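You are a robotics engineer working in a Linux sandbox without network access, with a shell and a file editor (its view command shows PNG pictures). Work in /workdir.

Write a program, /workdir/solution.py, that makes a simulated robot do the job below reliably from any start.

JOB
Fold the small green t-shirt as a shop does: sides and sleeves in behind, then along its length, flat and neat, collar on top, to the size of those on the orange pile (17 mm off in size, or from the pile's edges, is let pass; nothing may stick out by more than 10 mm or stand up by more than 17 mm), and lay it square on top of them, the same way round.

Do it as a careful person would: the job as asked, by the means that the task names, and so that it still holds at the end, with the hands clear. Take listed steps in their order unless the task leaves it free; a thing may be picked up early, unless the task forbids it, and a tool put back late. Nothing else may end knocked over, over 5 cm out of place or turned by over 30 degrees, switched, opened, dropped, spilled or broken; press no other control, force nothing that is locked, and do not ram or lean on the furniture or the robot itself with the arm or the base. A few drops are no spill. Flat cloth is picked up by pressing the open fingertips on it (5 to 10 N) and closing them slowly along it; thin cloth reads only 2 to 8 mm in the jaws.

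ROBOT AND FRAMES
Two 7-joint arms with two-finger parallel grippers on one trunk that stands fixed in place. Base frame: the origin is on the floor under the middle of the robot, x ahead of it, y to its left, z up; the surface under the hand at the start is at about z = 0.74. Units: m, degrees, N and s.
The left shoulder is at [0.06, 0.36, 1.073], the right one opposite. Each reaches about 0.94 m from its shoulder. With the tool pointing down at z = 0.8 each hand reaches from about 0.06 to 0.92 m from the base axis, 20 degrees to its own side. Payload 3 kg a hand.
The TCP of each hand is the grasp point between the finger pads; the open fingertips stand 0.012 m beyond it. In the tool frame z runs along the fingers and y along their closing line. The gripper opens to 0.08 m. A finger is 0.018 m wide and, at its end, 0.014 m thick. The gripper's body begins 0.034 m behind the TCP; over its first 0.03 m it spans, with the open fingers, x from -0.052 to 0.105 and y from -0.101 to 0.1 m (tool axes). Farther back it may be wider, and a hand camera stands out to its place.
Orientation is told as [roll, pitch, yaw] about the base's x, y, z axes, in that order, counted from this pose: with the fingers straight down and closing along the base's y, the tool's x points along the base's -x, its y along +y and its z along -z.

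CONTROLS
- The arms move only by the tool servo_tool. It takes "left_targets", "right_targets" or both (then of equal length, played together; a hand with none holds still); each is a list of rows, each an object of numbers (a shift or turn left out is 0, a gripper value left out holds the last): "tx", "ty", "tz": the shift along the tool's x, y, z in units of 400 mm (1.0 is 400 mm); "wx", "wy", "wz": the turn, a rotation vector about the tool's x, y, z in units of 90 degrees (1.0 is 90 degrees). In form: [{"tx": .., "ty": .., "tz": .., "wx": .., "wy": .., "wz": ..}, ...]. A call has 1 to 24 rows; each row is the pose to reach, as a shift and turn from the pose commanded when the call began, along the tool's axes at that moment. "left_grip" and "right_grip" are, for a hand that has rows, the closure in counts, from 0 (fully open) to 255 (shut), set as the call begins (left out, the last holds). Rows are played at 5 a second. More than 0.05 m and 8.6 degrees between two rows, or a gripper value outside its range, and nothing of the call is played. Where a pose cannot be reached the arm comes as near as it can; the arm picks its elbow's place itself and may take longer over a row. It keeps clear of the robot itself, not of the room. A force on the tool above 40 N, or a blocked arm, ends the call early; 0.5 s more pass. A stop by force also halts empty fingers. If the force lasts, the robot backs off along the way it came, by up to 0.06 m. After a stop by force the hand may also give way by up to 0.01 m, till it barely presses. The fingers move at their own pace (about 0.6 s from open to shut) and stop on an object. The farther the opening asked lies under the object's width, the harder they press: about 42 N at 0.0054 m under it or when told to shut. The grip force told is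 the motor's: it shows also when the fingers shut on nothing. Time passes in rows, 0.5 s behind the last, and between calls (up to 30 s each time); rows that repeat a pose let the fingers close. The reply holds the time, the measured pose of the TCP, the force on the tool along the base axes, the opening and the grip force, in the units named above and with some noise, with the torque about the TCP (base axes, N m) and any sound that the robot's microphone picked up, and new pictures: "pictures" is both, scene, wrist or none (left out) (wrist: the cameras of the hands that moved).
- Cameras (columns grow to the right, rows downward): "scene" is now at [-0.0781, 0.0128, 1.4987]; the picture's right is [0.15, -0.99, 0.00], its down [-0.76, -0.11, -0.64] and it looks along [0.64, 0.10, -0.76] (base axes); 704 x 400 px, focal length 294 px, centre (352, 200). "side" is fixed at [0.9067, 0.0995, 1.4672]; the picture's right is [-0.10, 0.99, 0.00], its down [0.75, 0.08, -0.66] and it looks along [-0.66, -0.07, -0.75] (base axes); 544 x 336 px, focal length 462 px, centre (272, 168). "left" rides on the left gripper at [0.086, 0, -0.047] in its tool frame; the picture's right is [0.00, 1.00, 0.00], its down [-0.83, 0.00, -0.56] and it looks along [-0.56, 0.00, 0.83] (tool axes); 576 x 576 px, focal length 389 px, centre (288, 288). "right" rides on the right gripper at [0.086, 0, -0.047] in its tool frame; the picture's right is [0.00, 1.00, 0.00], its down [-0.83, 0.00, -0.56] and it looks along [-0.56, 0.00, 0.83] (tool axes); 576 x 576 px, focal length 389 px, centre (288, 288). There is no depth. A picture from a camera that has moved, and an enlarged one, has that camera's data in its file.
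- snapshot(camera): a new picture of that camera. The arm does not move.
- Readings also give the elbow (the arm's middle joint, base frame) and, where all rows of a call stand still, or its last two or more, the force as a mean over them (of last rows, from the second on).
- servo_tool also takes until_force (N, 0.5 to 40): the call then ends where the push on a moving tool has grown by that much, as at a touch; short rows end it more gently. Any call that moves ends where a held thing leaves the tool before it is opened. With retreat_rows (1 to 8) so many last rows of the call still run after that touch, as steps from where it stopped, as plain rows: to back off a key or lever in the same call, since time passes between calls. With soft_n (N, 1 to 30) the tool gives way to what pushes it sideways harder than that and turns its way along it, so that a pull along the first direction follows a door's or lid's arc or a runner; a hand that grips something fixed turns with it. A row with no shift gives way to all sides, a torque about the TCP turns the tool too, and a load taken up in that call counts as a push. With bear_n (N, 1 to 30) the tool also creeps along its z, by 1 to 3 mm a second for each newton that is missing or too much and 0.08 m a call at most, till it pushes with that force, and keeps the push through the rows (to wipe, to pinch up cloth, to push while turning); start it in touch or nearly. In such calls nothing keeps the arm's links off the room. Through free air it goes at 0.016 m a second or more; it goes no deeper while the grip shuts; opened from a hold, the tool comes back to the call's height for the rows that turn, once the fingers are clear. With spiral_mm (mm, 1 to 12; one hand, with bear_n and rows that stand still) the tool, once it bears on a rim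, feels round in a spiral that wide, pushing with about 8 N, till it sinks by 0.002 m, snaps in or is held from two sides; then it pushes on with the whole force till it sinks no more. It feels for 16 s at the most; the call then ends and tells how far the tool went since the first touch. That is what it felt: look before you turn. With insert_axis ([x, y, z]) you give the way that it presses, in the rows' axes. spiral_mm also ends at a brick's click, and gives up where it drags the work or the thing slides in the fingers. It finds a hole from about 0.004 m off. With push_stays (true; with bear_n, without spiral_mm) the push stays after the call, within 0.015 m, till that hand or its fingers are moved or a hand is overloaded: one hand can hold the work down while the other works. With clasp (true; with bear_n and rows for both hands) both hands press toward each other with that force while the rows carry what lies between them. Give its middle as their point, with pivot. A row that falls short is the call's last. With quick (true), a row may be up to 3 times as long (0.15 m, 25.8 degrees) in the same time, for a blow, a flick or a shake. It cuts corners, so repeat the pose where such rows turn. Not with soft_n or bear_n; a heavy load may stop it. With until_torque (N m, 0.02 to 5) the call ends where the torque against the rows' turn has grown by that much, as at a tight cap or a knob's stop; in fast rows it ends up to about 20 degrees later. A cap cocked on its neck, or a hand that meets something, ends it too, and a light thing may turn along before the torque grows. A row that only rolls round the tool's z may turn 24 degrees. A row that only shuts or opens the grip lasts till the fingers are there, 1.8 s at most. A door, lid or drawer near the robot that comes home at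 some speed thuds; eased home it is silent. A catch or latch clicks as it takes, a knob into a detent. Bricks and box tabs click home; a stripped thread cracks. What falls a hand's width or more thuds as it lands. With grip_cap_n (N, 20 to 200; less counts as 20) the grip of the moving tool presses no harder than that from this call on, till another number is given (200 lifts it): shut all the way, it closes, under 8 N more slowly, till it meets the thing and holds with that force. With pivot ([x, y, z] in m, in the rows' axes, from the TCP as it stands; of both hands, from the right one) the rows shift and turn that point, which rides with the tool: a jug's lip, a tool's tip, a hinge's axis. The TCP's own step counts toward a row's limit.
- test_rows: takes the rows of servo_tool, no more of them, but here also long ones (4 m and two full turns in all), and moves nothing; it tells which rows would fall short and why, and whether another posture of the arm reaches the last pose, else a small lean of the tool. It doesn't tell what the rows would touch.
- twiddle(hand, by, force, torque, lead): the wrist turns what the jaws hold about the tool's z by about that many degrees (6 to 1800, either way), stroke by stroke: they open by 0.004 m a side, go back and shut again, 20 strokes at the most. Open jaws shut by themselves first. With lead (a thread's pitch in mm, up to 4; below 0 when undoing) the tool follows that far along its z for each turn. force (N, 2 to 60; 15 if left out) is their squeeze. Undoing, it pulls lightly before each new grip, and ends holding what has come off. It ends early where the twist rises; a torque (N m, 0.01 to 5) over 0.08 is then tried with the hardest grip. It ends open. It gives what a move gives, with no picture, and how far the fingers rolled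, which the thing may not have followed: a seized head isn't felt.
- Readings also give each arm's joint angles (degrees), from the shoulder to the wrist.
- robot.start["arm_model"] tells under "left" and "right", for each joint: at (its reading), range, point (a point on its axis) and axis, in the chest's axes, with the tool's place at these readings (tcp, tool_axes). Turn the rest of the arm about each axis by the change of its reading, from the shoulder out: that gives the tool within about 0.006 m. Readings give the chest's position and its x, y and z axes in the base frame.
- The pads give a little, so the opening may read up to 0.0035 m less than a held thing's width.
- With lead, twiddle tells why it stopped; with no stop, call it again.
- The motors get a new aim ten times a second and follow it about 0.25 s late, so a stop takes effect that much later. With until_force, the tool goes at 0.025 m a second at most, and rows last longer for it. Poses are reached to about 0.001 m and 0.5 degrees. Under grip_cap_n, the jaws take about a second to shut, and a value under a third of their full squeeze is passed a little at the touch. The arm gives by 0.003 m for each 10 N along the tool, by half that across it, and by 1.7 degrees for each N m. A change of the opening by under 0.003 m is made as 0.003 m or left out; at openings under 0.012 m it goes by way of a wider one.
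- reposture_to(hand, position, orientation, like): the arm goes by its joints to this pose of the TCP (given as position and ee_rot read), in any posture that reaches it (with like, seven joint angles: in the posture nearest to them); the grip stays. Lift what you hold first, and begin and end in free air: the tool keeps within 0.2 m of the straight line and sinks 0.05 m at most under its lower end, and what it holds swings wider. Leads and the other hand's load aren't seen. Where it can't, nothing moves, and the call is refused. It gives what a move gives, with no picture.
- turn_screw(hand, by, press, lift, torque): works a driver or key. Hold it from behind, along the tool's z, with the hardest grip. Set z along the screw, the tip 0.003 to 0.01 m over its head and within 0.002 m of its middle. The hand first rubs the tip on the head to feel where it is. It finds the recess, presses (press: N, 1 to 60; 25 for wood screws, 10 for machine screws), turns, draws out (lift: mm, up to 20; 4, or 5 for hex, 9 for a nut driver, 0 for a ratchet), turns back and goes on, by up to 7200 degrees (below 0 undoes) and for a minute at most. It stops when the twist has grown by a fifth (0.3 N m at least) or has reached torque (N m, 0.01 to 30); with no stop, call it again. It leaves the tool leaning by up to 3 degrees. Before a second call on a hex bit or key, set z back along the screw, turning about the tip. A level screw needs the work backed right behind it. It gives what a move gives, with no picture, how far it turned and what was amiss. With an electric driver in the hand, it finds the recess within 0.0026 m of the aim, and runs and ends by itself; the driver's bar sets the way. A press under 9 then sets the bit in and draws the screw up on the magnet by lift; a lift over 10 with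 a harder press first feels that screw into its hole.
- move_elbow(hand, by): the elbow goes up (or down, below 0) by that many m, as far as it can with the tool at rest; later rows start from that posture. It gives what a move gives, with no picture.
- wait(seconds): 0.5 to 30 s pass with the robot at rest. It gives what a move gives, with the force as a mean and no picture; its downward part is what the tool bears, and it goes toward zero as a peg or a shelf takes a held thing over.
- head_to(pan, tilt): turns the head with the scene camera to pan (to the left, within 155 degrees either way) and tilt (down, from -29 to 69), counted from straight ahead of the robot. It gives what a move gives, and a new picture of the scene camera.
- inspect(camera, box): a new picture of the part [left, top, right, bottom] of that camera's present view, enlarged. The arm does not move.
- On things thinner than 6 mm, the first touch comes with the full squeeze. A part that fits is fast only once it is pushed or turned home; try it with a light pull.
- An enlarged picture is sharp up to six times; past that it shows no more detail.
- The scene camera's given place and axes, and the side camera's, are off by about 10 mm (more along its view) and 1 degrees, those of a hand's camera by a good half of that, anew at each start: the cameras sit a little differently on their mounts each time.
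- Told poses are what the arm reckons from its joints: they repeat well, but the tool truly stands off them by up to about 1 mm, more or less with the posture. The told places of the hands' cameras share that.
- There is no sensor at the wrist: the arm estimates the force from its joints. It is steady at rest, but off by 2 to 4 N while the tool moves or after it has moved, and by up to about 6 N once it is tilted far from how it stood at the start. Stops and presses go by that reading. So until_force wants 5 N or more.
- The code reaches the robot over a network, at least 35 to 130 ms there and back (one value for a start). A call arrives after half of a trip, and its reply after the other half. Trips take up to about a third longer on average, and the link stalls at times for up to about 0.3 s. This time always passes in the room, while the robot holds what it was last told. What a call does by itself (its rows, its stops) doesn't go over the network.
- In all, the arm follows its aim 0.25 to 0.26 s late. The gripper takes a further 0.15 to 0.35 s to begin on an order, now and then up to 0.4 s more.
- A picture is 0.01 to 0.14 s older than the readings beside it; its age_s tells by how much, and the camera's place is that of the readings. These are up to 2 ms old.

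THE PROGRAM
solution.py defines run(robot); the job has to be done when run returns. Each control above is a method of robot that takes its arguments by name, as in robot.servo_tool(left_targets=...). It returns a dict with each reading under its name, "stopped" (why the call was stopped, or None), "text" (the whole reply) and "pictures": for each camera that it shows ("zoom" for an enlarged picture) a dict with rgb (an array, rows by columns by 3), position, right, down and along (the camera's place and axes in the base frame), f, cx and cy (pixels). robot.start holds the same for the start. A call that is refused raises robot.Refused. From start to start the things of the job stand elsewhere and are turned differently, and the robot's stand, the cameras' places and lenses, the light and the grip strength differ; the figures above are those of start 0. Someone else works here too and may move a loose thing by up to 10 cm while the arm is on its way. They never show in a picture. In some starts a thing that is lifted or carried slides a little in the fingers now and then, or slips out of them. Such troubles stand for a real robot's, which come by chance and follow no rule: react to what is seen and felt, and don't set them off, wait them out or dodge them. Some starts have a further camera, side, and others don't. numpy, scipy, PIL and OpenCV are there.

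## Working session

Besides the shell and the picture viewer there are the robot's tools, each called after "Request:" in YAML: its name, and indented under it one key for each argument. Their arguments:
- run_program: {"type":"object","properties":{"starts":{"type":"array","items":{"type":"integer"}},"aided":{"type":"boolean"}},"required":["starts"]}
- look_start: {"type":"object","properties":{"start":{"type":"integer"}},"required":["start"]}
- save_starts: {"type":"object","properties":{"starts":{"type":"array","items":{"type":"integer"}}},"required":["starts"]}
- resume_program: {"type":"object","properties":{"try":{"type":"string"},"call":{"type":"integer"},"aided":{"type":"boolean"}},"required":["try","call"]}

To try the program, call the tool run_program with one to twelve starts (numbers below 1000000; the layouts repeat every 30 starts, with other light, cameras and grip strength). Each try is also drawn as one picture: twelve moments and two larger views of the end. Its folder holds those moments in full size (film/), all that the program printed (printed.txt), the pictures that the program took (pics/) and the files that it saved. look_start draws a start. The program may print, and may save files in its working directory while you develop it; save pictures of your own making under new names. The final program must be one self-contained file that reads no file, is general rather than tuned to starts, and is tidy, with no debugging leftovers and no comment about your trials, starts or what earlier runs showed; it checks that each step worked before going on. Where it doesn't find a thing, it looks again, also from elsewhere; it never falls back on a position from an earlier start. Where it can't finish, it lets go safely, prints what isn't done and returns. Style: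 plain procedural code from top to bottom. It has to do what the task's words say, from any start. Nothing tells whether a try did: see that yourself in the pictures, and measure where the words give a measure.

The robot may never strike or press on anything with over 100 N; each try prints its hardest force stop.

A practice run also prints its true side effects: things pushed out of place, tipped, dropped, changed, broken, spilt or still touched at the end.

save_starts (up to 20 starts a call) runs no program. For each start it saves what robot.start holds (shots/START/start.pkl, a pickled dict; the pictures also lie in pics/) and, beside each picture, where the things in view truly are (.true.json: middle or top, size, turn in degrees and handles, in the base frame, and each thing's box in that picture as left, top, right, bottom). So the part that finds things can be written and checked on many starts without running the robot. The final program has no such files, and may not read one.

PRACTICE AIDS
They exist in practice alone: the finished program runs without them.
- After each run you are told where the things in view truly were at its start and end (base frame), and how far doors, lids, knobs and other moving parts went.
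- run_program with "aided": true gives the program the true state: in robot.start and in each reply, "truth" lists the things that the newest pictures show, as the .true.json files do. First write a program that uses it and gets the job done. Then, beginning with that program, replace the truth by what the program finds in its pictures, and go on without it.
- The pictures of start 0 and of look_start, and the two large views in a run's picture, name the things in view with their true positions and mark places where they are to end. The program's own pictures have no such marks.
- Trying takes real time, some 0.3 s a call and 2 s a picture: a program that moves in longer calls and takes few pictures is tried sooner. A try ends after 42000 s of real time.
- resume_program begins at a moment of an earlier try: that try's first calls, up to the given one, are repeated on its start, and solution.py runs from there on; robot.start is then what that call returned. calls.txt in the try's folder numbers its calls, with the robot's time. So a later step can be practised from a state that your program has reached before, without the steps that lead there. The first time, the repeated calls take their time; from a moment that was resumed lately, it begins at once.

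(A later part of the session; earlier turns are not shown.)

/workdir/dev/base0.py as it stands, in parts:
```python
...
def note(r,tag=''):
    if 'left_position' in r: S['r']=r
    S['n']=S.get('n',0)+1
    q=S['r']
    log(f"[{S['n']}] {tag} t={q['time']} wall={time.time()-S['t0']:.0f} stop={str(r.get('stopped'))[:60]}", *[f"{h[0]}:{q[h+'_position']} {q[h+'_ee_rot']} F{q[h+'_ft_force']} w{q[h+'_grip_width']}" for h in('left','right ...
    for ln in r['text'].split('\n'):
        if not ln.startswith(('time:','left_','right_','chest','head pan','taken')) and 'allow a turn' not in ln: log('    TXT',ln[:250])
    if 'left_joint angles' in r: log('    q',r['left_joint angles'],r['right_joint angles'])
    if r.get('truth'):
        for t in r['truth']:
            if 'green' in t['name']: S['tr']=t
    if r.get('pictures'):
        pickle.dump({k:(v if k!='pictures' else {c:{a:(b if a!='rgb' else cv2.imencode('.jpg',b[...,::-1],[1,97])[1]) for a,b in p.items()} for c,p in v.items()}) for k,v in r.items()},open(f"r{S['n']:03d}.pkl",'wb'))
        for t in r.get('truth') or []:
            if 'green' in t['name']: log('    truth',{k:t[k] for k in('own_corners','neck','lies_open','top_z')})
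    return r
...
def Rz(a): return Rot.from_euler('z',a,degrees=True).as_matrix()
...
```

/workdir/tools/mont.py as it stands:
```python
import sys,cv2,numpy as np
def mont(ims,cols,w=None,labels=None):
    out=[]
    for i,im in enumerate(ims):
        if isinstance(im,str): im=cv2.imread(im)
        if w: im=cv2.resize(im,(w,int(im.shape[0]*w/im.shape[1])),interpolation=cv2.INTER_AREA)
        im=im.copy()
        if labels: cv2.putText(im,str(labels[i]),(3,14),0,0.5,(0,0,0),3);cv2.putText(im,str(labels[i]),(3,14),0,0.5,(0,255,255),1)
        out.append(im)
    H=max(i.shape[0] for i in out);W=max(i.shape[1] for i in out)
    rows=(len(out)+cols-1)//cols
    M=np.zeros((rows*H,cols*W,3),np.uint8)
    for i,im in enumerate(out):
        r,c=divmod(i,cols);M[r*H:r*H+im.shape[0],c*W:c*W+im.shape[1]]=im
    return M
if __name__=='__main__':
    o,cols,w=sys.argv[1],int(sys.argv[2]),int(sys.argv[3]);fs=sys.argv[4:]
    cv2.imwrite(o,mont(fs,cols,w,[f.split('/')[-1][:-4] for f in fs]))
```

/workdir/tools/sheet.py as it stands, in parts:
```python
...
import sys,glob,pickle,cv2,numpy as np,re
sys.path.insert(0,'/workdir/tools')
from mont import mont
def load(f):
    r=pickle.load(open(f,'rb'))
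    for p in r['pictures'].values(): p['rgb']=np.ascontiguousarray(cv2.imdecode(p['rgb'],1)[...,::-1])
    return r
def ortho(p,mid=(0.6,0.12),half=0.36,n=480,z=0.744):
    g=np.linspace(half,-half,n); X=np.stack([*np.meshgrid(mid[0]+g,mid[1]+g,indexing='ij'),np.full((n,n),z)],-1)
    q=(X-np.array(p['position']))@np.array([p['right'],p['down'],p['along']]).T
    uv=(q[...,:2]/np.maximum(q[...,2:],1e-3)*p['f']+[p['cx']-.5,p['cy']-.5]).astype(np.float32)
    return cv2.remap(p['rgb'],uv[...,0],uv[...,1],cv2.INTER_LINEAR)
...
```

View /workdir/view/a.png

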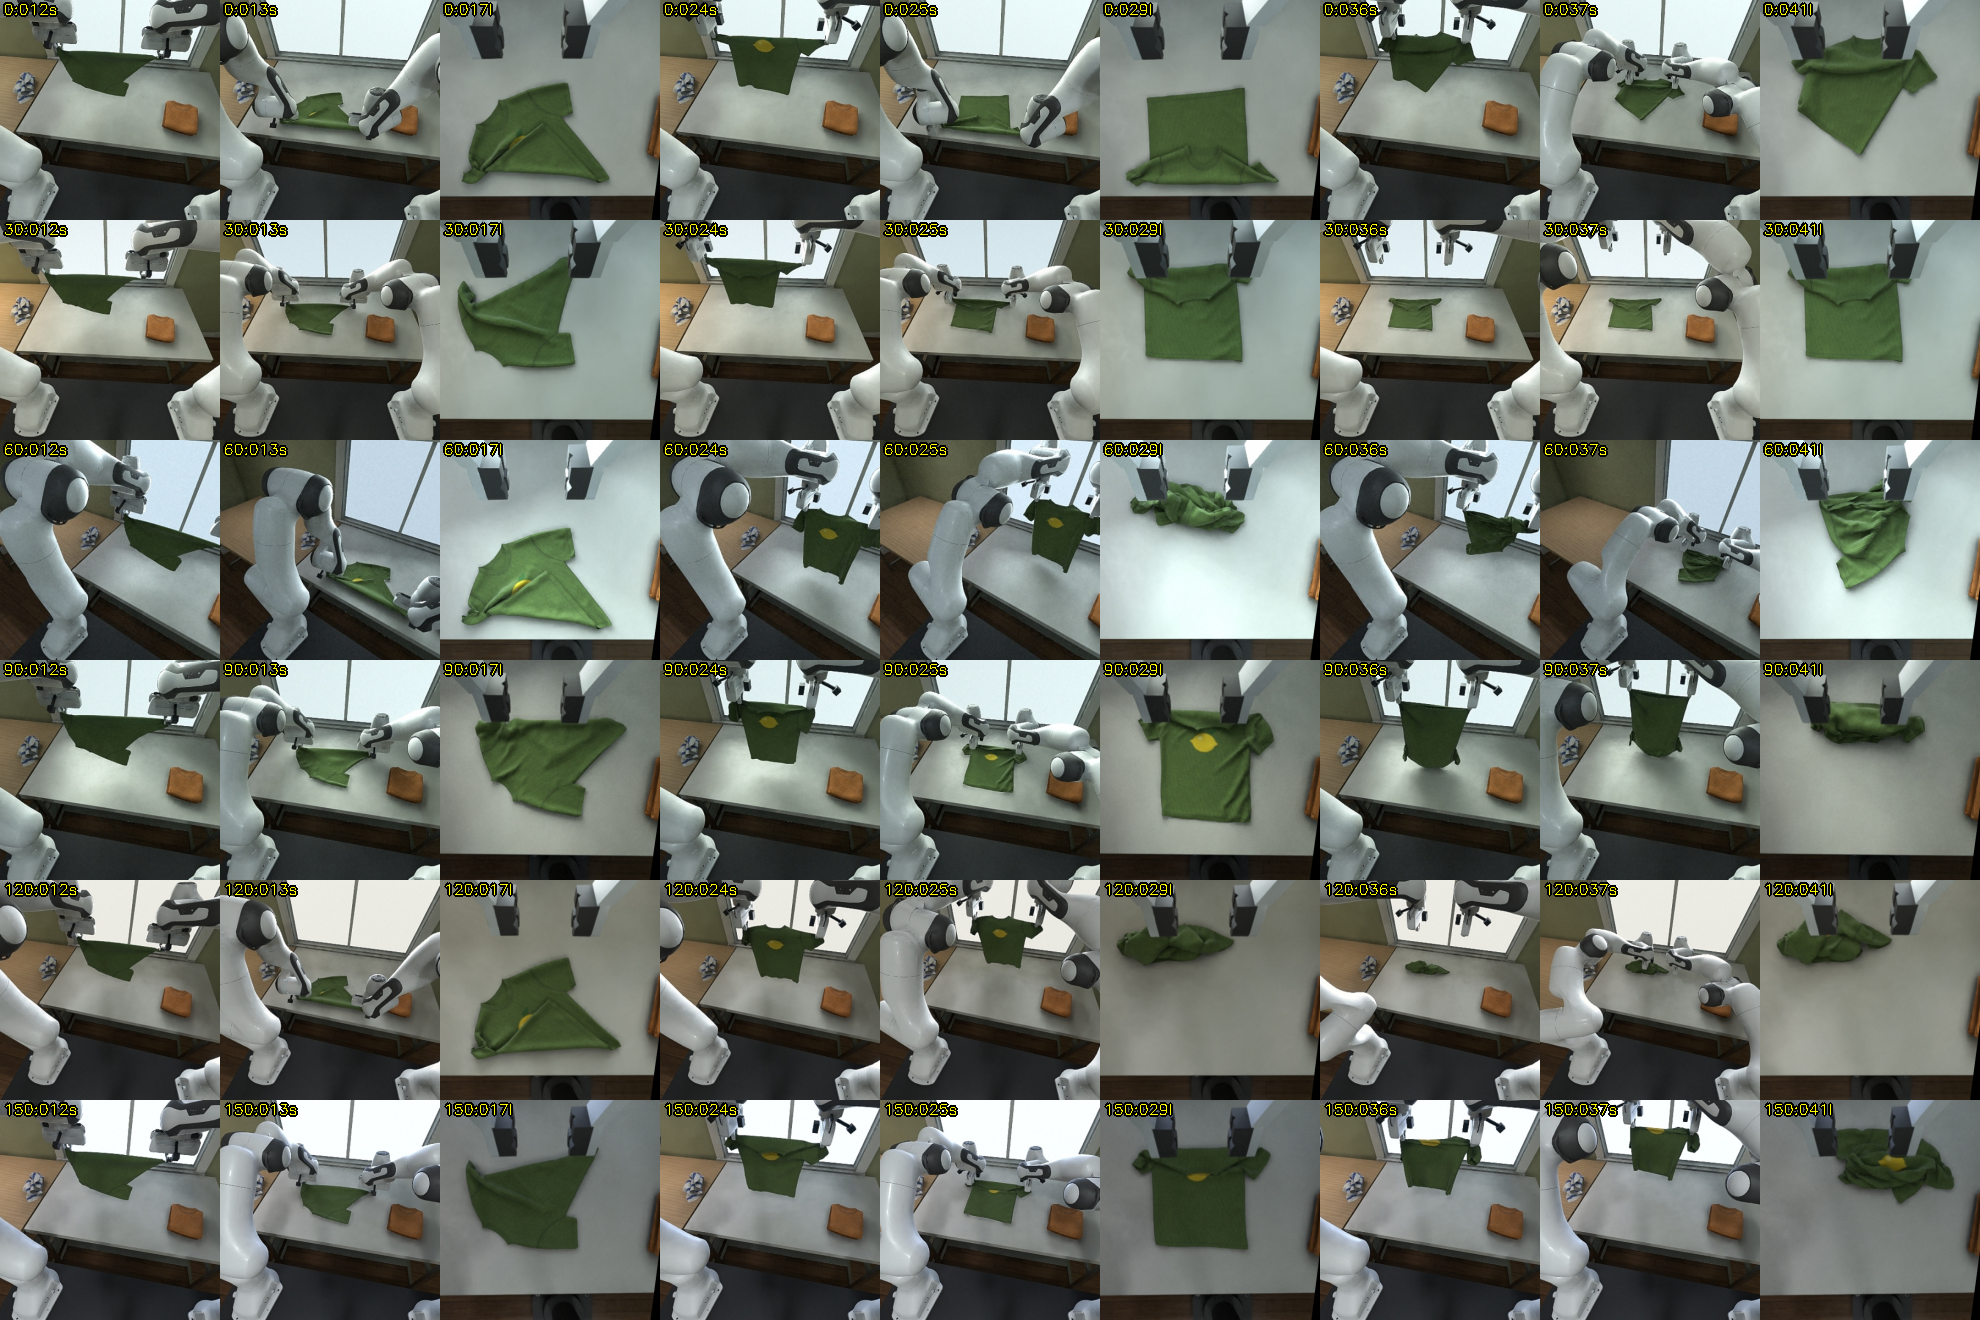

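```bash
cd /workdir; cat > tools/g.py <<'E'
import sys;sys.path.insert(0,'/workdir/tools')
from sheet import *
def grid(p,mid,half,z=0.744,n=None,pts=()):
    n=n or int(half*2000)
    im=np.ascontiguousarray(ortho(p,mid,half,n,z)[...,::-1]);s=(n-1)/(2*half)
    im=np.clip(im*(170/np.percentile(im,80)),0,255).astype(np.uint8)
    for v in np.arange(-1,1.5,0.05):
        r=int(round((mid[0]+half-v)*s));c=int(round((mid[1]+half-v)*s))
        cv2.line(im,(0,r),(12,r),(0,0,255),1);cv2.line(im,(c,0),(c,12),(0,0,255),1)
        cv2.putText(im,'%.2f'%v,(14,r+4),0,0.35,(0,0,255),1);cv2.putText(im,'%.2f'%v,(c-12,22),0,0.35,(0,0,255),1)
        for w in np.arange(-1,1.5,0.05): cv2.circle(im,(int(round((mid[1]+half-w)*s)),r),1,(255,255,255),-1)
    for q in pts: cv2.circle(im,(int(round((mid[1]+half-q[1])*s)),int(round((mid[0]+half-q[0])*s))),3,(255,0,255),-1)
    return im
def tp(r):
    t=[t for t in r['truth'] if 'green' in t['name']][0];return t['own_corners']+[t['neck']]
E
python3 - <<'E'
import sys;sys.path.insert(0,'/workdir/tools')
from g import *
ims=[]
for f,mid in(('007_start90/r029',(0.62,0.12)),('007_start0/r017',(0.56,0.13)),('006_start60/r017',(0.6,0.17)),('006_start90/r024',(0.62,0.17))):
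    r=load(f'runs/{f}.pkl');ims.append(grid(r['pictures']['left'],mid,0.28,n=760,pts=tp(r)));print(tp(r))
cv2.imwrite('view/a.png',mont(ims,2))
r=load('runs/005_start26/r016.pkl')
E
grep -E '^\[(12|24|36)\]' runs/007*/log.txt | cut -c1-250|head -18; grep -E '^\[' runs/007_start90/log.txt | cut -c1-32 | tr '\n' ' '
```

```text
[[0.454, 0.262, 0.742], [0.43, -0.015, 0.748], [0.72, -0.083, 0.741], [0.768, 0.339, 0.742], [0.743, 0.109, 0.749]]
[[0.556, 0.14, 0.746], [0.376, -0.079, 0.744], [0.689, 0.068, 0.746], [0.396, 0.385, 0.741], [0.585, 0.309, 0.742]]
[[0.6, 0.131, 0.742], [0.709, -0.054, 0.745], [0.465, 0.029, 0.748], [0.701, 0.414, 0.755], [0.509, 0.285, 0.742]]
[[0.745, -0.048, 0.756], [0.536, 0.051, 0.756], [0.544, 0.342, 0.754], [0.612, 0.169, 0.741], [0.731, 0.373, 0.742]]
runs/007_start0/log.txt:[12] servo t=23.5 wall=174 stop=stopped in row 8 (left hand): the force on the tool changed  l:[0.5999, 0.3625, 1.0999] [-0.2, -0.2, -0.2] F[-0.7, -4.9, -2.0] w0.0032 r:[0.6009, -0.1222, 1.0981] [0.2, 0.2, -0.2] F[-0.8, 2.6, -
runs/007_start0/log.txt:[24] servo t=47.5 wall=313 stop=stopped in row 11 (left hand): the force on the tool changed l:[0.5996, 0.3676, 1.1704] [0.2, 0.1, -90.2] F[-0.2, -2.8, -1.5] w0.0038 r:[0.6002, -0.1271, 1.1705] [-0.1, -0.3, 90.2] F[-1.2, 2.8, 
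runs/007_start0/log.txt:[36] servo t=74.7 wall=473 stop=stopped in row 7 (left hand): the force on the tool changed  l:[0.6, 0.2742, 1.1693] [0.0, 0.1, -89.9] F[0.2, -4.1, -1.7] w0.0067 r:[0.6007, -0.0343, 1.169] [0.1, 0.1, 89.9] F[-0.6, 3.2, -1.3] w
runs/007_start120/log.txt:[12] servo t=26.1 wall=176 stop=stopped in row 8 (left hand): the force on the tool changed  l:[0.6006, 0.3595, 1.0998] [0.1, 0.3, -0.3] F[-2.2, -0.5, -0.1] w0.0043 r:[0.6003, -0.1182, 1.0982] [0.1, -0.1, 0.2] F[-0.6, 3.4, -
runs/007_start120/log.txt:[24] servo t=51.9 wall=333 stop=stopped in row 10 (left hand): the force on the tool changed l:[0.6001, 0.3096, 1.1702] [0.1, -0.2, -89.8] F[-1.3, -2.8, 0.2] w0.0039 r:[0.5991, -0.069, 1.17] [0.0, -0.4, 90.1] F[-1.0, 6.0, -1
runs/007_start120/log.txt:[36] servo t=78.3 wall=370 stop=None l:[0.5992, 0.243, 1.1704] [-0.2, -0.2, -89.9] F[-1.8, 0.5, 1.1] w0.0 r:[0.5995, -0.0033, 1.1706] [-0.3, 0.1, 89.7] F[0.2, 2.4, -2.4] w0.0
runs/007_start150/log.txt:[12] servo t=29.0 wall=211 stop=stopped in row 9 (right hand): the force on the tool changed l:[0.6001, 0.3657, 1.0999] [-0.3, 0.0, 0.2] F[0.1, -3.4, 0.2] w0.0046 r:[0.601, -0.1246, 1.0983] [0.0, 0.0, 0.3] F[1.1, -0.2, 1.4] 
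runs/007_start150/log.txt:[24] servo t=54.8 wall=362 stop=stopped in row 9 (left hand): the force on the tool changed  l:[0.6005, 0.3168, 1.1699] [-0.1, 0.1, -90.3] F[0.3, -3.4, -0.4] w0.0043 r:[0.5998, -0.0758, 1.1692] [0.2, -0.1, 89.8] F[1.7, 1.4, 
runs/007_start150/log.txt:[36] servo t=89.2 wall=526 stop=stopped in row 11 (right hand): the force on the tool change l:[0.5995, 0.2765, 1.1689] [0.0, -0.1, -89.9] F[-0.1, -4.2, -0.4] w0.0024 r:[0.5987, -0.0357, 1.1702] [0.0, -0.2, 90.2] F[0.0, 2.8,
runs/007_start30/log.txt:[12] servo t=26.6 wall=176 stop=stopped in row 12 (right hand): the force on the tool change l:[0.6001, 0.3785, 1.0999] [0.0, 0.2, 0.1] F[-1.2, -2.6, -0.3] w0.0034 r:[0.6, -0.136, 1.0987] [0.2, 0.1, 0.4] F[-0.2, 4.3, 1.3] w0.
runs/007_start30/log.txt:[24] servo t=49.2 wall=319 stop=stopped in row 10 (right hand): the force on the tool change l:[0.5999, 0.3636, 1.1702] [-0.2, 0.0, -90.0] F[-0.4, -3.9, -0.4] w0.0059 r:[0.6004, -0.124, 1.1715] [0.2, -0.4, 89.9] F[0.0, 4.1, -
runs/007_start30/log.txt:[36] servo t=73.9 wall=387 stop=None l:[0.5999, 0.2813, 1.1701] [0.2, 0.0, -89.5] F[0.0, -0.3, 0.4] w0.0 r:[0.5996, -0.0405, 1.1704] [-0.2, -0.2, 89.9] F[0.4, 1.8, 1.1] w0.0
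runs/007_start60/log.txt:[12] servo t=28.1 wall=190 stop=stopped in row 12 (right hand): the force on the tool change l:[0.6001, 0.3753, 1.0995] [0.1, 0.1, 0.1] F[1.2, -4.7, -0.4] w0.0033 r:[0.5991, -0.1339, 1.0987] [-0.2, 0.2, -0.2] F[-0.9, 5.6, -1.
runs/007_start60/log.txt:[24] servo t=56.1 wall=350 stop=stopped in row 8 (right hand): the force on the tool changed l:[0.5998, 0.2675, 1.1696] [-0.2, 0.0, -90.4] F[0.4, -2.8, -2.0] w0.0021 r:[0.6001, -0.0261, 1.1702] [0.3, 0.0, 90.0] F[-0.8, 5.1, -
runs/007_start60/log.txt:[36] servo t=79.7 wall=463 stop=None l:[0.6002, 0.2677, 1.17] [0.1, -0.3, -89.7] F[0.7, -3.7, -1.1] w0.0018 r:[0.5997, -0.0287, 1.1708] [0.0, 0.2, 89.8] F[-0.7, 3.2, -2.8] w0.006
runs/007_start90/log.txt:[12] servo t=30.0 wall=207 stop=stopped in row 10 (right hand): the force on the tool change l:[0.5993, 0.3706, 1.0997] [-0.2, -0.2, 0.4] F[0.1, -4.5, -0.7] w0.0042 r:[0.6007, -0.1301, 1.0985] [0.1, 0.4, 0.2] F[-0.4, 4.1, 1.4
runs/007_start90/log.txt:[24] servo t=56.4 wall=342 stop=stopped in row 9 (left hand): the force on the tool changed  l:[0.5999, 0.2716, 1.1703] [0.1, -0.3, -90.1] F[0.1, -4.2, -0.3] w0.0036 r:[0.5991, -0.0324, 1.1698] [-0.2, -0.3, 90.0] F[0.9, 4.2, 
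runs/007_start90/log.txt:[36] servo t=80.6 wall=425 stop=stopped in row 8 (left hand): the force on the tool changed  l:[0.6002, 0.2778, 1.1697] [0.2, 0.1, -90.1] F[-0.8, -0.9, 1.3] w0.002 r:[0.5994, -0.0371, 1.1691] [0.1, 0.2, 90.0] F[0.8, 1.6, 0.3]
[1] servo t=2.1 wall=1 stop=None [2] servo t=4.0 wall=2 stop=None [3] servo t=5.2 wall=6 stop=None [4] servo t=6.3 wall=15 stop=Non [5] servo t=12.0 wall=66 stop=No [6] servo t=18.1 wall=120 stop=N [7] servo t=20.2 wall=135 stop=N [8] servo t=21.5 wall=143 stop=N [9] servo t=22.6 wall=150 stop=N [10] servo t=24.4 wall=163 stop= [11] servo t=27.4 wall=187 stop= [12] servo t=30.0 wall=207 stop= [13] servo t=33.8 wall=234 stop= [14] servo t=35.0 wall=241 stop= [15] servo t=36.4 wall=246 stop= [16] servo t=38.5 wall=247 stop= [17] snap left t=38.5 wall=248 s [18] servo t=41.7 wall=249 stop= [19] servo t=43.7 wall=255 stop= [20] servo t=44.9 wall=262 stop= [21] servo t=50.5 wall=304 stop= [22] servo t=51.9 wall=314 stop= [23] servo t=53.9 wall=329 stop= [24] servo t=56.4 wall=342 stop= [25] servo t=60.8 wall=369 stop= [26] servo t=62.2 wall=375 stop= [27] servo t=63.1 wall=379 stop= [28] servo t=67.4 wall=381 stop= [29] snap left t=67.4 wall=382 s [30] servo t=70.5 wall=383 stop= [31] servo t=71.7 wall=385 stop= [32] servo t=72.9 wall=390 stop= [33] servo t=74.9 wall=401 stop= [34] servo t=76.3 wall=407 stop= [35] servo t=78.3 wall=416 stop= [36] servo t=80.6 wall=425 stop= [37] servo t=82.6 wall=433 stop= [38] servo t=83.8 wall=438 stop= [39] servo t=85.1 wall=443 stop= [40] servo t=89.0 wall=445 stop= [41] snap left t=89.0 wall=445 s 
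```

View /workdir/view/a.png

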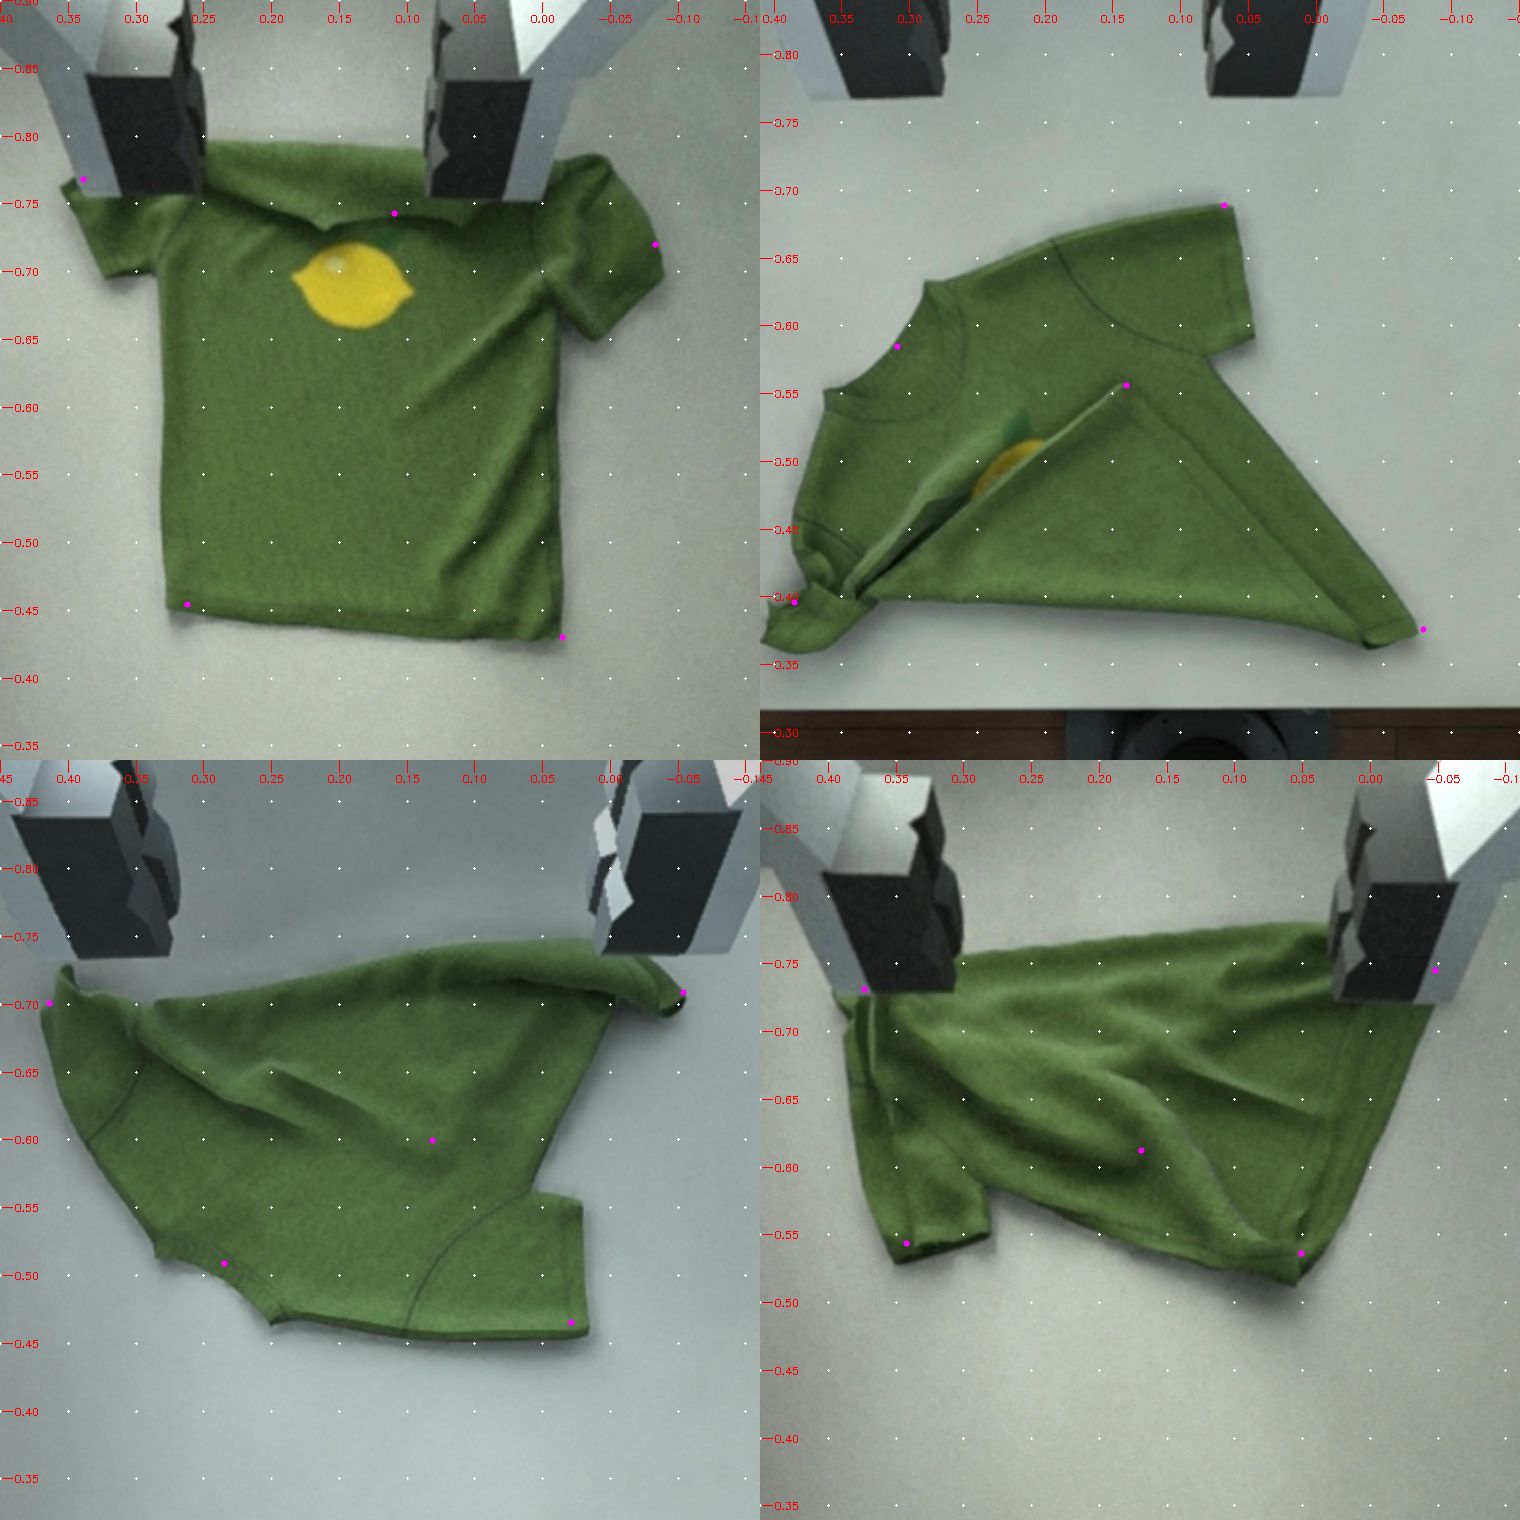

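```bash
cd /workdir; for d in runs/007*; do tail -2 $d/log.txt | grep -o 'wall=[0-9]*'; ls -l --time-style=+%T $d/printed.txt $d/film.png | awk '{print $6}' | tr '\n' ' '; done; python3 - <<'E'
import sys;sys.path.insert(0,'/workdir/tools')
from g import *
ims=[]
for i in range(30):
    d=pickle.load(open(f'shots/{i}/start.pkl','rb'));p=d['pictures']['scene']
    X=np.stack([*np.meshgrid(np.linspace(1.3,0.1,240),np.linspace(0.9,-0.9,360),indexing='ij'),np.full((240,360),0.74)],-1)
    q=(X-np.array(p['position']))@np.array([p['right'],p['down'],p['along']]).T
    uv=(q[...,:2]/np.maximum(q[...,2:],1e-3)*p['f']+[p['cx']-.5,p['cy']-.5]).astype(np.float32)
    im=np.ascontiguousarray(cv2.remap(p['rgb'],uv[...,0],uv[...,1],cv2.INTER_LINEAR)[...,::-1])
    for s in(-1,1): cv2.circle(im,(int(180-s*72),int(248)),156,(0,0,255),1)
    for x in(0.3,0.4,0.5): cv2.line(im,(150,int((1.3-x)*200)),(210,int((1.3-x)*200)),(255,0,0),1)
    ims.append(im)
cv2.imwrite('view/a.png',mont(ims,5,None,list(range(30))))
E
```

```text
wall=520
00:00:00 01:57:18 wall=403
00:00:00 01:57:18 wall=546
00:00:00 01:57:18 wall=393
00:00:00 01:57:18 wall=515
00:00:00 01:57:17 wall=445
00:00:00 01:57:18 
```

View /workdir/view/a.png

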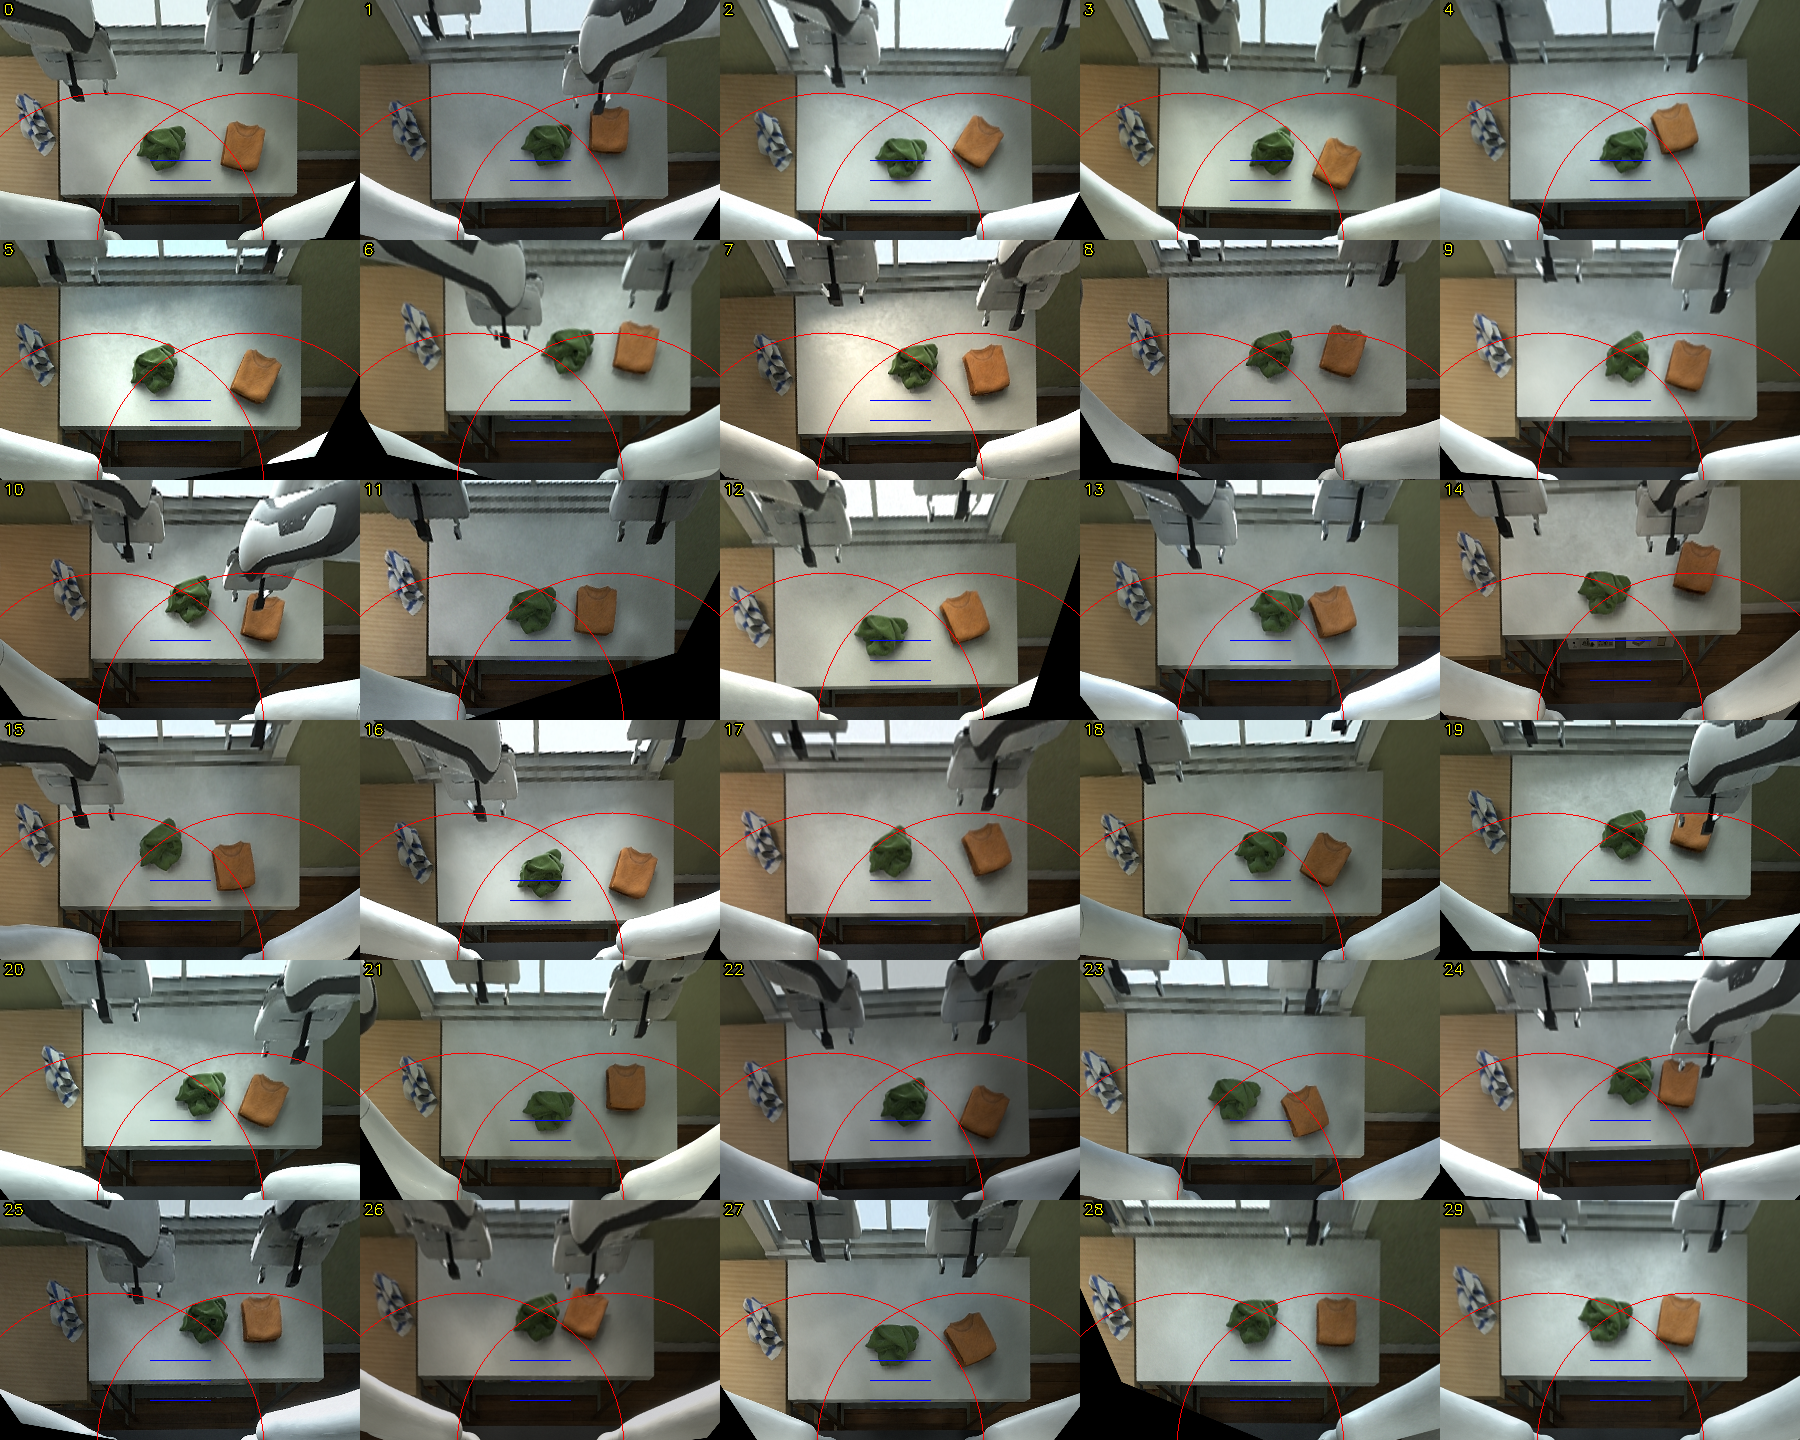

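```bash
cd /workdir; ls -l --time-style=+%T runs/007*/log.txt | awk '{print $6}' | tr '\n' ' '; cat > tools/ik.py <<'E'
import pickle,numpy as np
from scipy.spatial.transform import Rotation as Rot
AM=pickle.load(open('/workdir/shots/0/start.pkl','rb'))['arm_model']
def rod(a,t):
    K=np.array([[0,-a[2],a[1]],[a[2],0,-a[0]],[-a[1],a[0],0]]);return np.eye(3)+np.sin(t)*K+(1-np.cos(t))*K@K
def fk(h,q):
    m=AM[h];R=np.eye(3);t=np.array([0,0,1.073]);P=[];A=[]
    for i in range(7):
        p=np.array(m['point'][i]);a=np.array(m['axis'][i]);a=a/np.linalg.norm(a)
        P.append(R@p+t);A.append(R@a)
        Q=rod(a,np.radians(q[i]-m['at'][i]));t=t+R@(p-Q@p);R=R@Q
    return R@np.array(m['tcp'])+t,R@np.array(m['tool_axes']).T,np.array(P),np.array(A)
def ik(h,p,R,q,it=12,pull=0.03):
    m=AM[h];lo,hi=np.array(m['range']).T;q=np.array(q,float)
    for _ in range(it):
        x,Q,P,A=fk(h,q)
        e=np.r_[p-x,0.3*Rot.from_matrix(R@Q.T).as_rotvec()]
        J=np.r_[np.cross(A,x-P).T,0.3*A.T]
        Ji=J.T@np.linalg.inv(J@J.T+1e-4*np.eye(6))
        n=np.zeros(7);n[2]=-pull*np.radians(q[2]);n[4]=-pull*np.radians(q[4])
        dq=Ji@e+(np.eye(7)-Ji@J)@n
        q=np.clip(q+np.degrees(dq*min(1,0.3/(np.abs(dq).max()+1e-9))),np.maximum(lo,[-999,-999,-999,30,-999,-999,-999]),hi)
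    x,Q,P,A=fk(h,q)
    return q,np.linalg.norm(p-x),np.degrees(Rot.from_matrix(R@Q.T).magnitude())
E
cat > tools/mc.py <<'E'
import numpy as np
from scipy.spatial.transform import Rotation as Rot
R0=np.diag([-1.,1,-1]);Rz=lambda a:Rot.from_euler('z',a,degrees=True).as_matrix();Ry=lambda a:Rot.from_euler('y',a,degrees=True).as_matrix()
C=np.array([[0,1,0],[-.828,0,-.561],[-.561,0,.828]]).T
def cam(pos,yaw,pitch): return np.array(pos,float),Rz(yaw)@Ry(pitch)@R0@C
def ground(o,A,c,d):
    o=o+A@c[:3];d=d@(A@Rot.from_rotvec(c[3:]).as_matrix()).T
    return o+d*((0.74-o[2])/d[:,2:])
def design(views,xe=0.35):
    Js=[];
    for pos,yaw,pitch in views:
        o,A=cam(pos,yaw,pitch);X=np.c_[np.full(61,xe),np.linspace(-.6,.6,61),np.full(61,.74)]
        d=(X-o)@A;uv=d[:,:2]/d[:,2:]*389+288
        ok=(d[:,2]>0)&(uv>5).all(1)&(uv<570).all(1)&((uv[:,1]<390)|(abs(uv[:,0]-288)<130))
        if ok.sum()<5: print('no edge',pos,yaw,pitch);continue
        d=d[ok][[0,-1]];X=X[ok][[0,-1]]
        J=np.array([(ground(o,A,np.eye(6)[k]*1e-5,d)-X)[:,0]/1e-5 for k in range(6)]).T
        Js.append(np.c_[J,-np.ones(2),-X[:,1]])
    J=np.vstack(Js)/0.0006
    cov=np.linalg.inv(J.T@J+np.diag(1/np.array([.006]*3+[.012]*3+[1,1])**2))[:6,:6]
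    out=[]
    for pos,yaw,pitch in(((.6,.1,1.25),180,34),((.45,.1,1.1),0,10)):
        o,A=cam(pos,yaw,pitch);X=np.array([[.6+a,.1+b,.74] for a in(-.2,.2) for b in(-.2,.2)]);d=(X-o)@A
        G=np.array([(ground(o,A,np.eye(6)[k]*1e-5,d)-X)[:,:2].ravel()/1e-5 for k in range(6)]).T
        out.append(np.sqrt(np.diag(G@cov@G.T)).round(4)*1e3)
    print(np.sqrt(np.diag(cov)).round(4),out)
design([((.40,.3,1.1),0,15),((.40,.3,1.1),-90,15),((.45,.3,1.1),180,34)])
design([((.40,.3,1.1),0,20),((.40,.3,1.1),-90,15),((.40,.3,1.25),180,34),((.62,.3,1.15),180,34)])
design([((.40,.3,1.1),0,20),((.40,.3,1.2),-60,15),((.40,.3,1.2),-120,15),((.38,.3,1.0),180,34),((.62,.3,1.15),180,34)])
design([((.40,.3,1.2),0,20),((.40,.3,1.2),-90,15),((.60,.3,1.2),-90,15),((.38,.3,1.0),180,34),((.62,.3,1.15),180,34)])
design([((.40,.3,1.2),0,20),((.40,.3,1.2),-70,15),((.60,.3,1.2),-110,15),((.38,.3,1.0),180,34),((.62,.3,1.15),180,34),((.65,.3,1.0),180,0)])
E
python3 tools/mc.py
```

```text
02:05:58 02:04:01 02:06:24 02:03:51 02:05:53 02:04:43 [0.0053 0.0027 0.0058 0.0066 0.0051 0.0096] [array([ 4. , 28.9,  2.8, 18. ,  3.2, 27.3,  3. , 18. ]), array([ 3.5, 18.6,  3.1, 27.3,  3.6, 18.6,  4.9, 29.1])]
[0.005  0.0031 0.0013 0.0065 0.0031 0.0091] [array([ 2.1, 25.7,  1.6, 14.1,  2.6, 23.5,  1.8, 14.5]), array([ 1.8, 14.6,  1.9, 23. ,  2.3, 14.2,  2.5, 25.4])]
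[0.0013 0.0012 0.0015 0.0026 0.0031 0.0037] [array([0.9, 1.7, 0.7, 1.9, 1.5, 0.8, 1. , 1.3]), array([1.1, 1.6, 1.3, 0.8, 1. , 1.7, 1.1, 1.5])]
[0.0014 0.0016 0.0024 0.0036 0.0032 0.0036] [array([0.8, 2.4, 0.9, 1.6, 1.9, 1.7, 1.5, 1.2]), array([1.4, 1.7, 1.6, 1.2, 1.3, 1.4, 1.1, 2.1])]
[0.0013 0.0016 0.0024 0.0036 0.0031 0.0035] [array([0.7, 1.8, 0.9, 1.5, 2. , 1.2, 1.4, 1.5]), array([1.4, 2. , 1.7, 1.1, 1.3, 1.4, 0.9, 1.6])]
```

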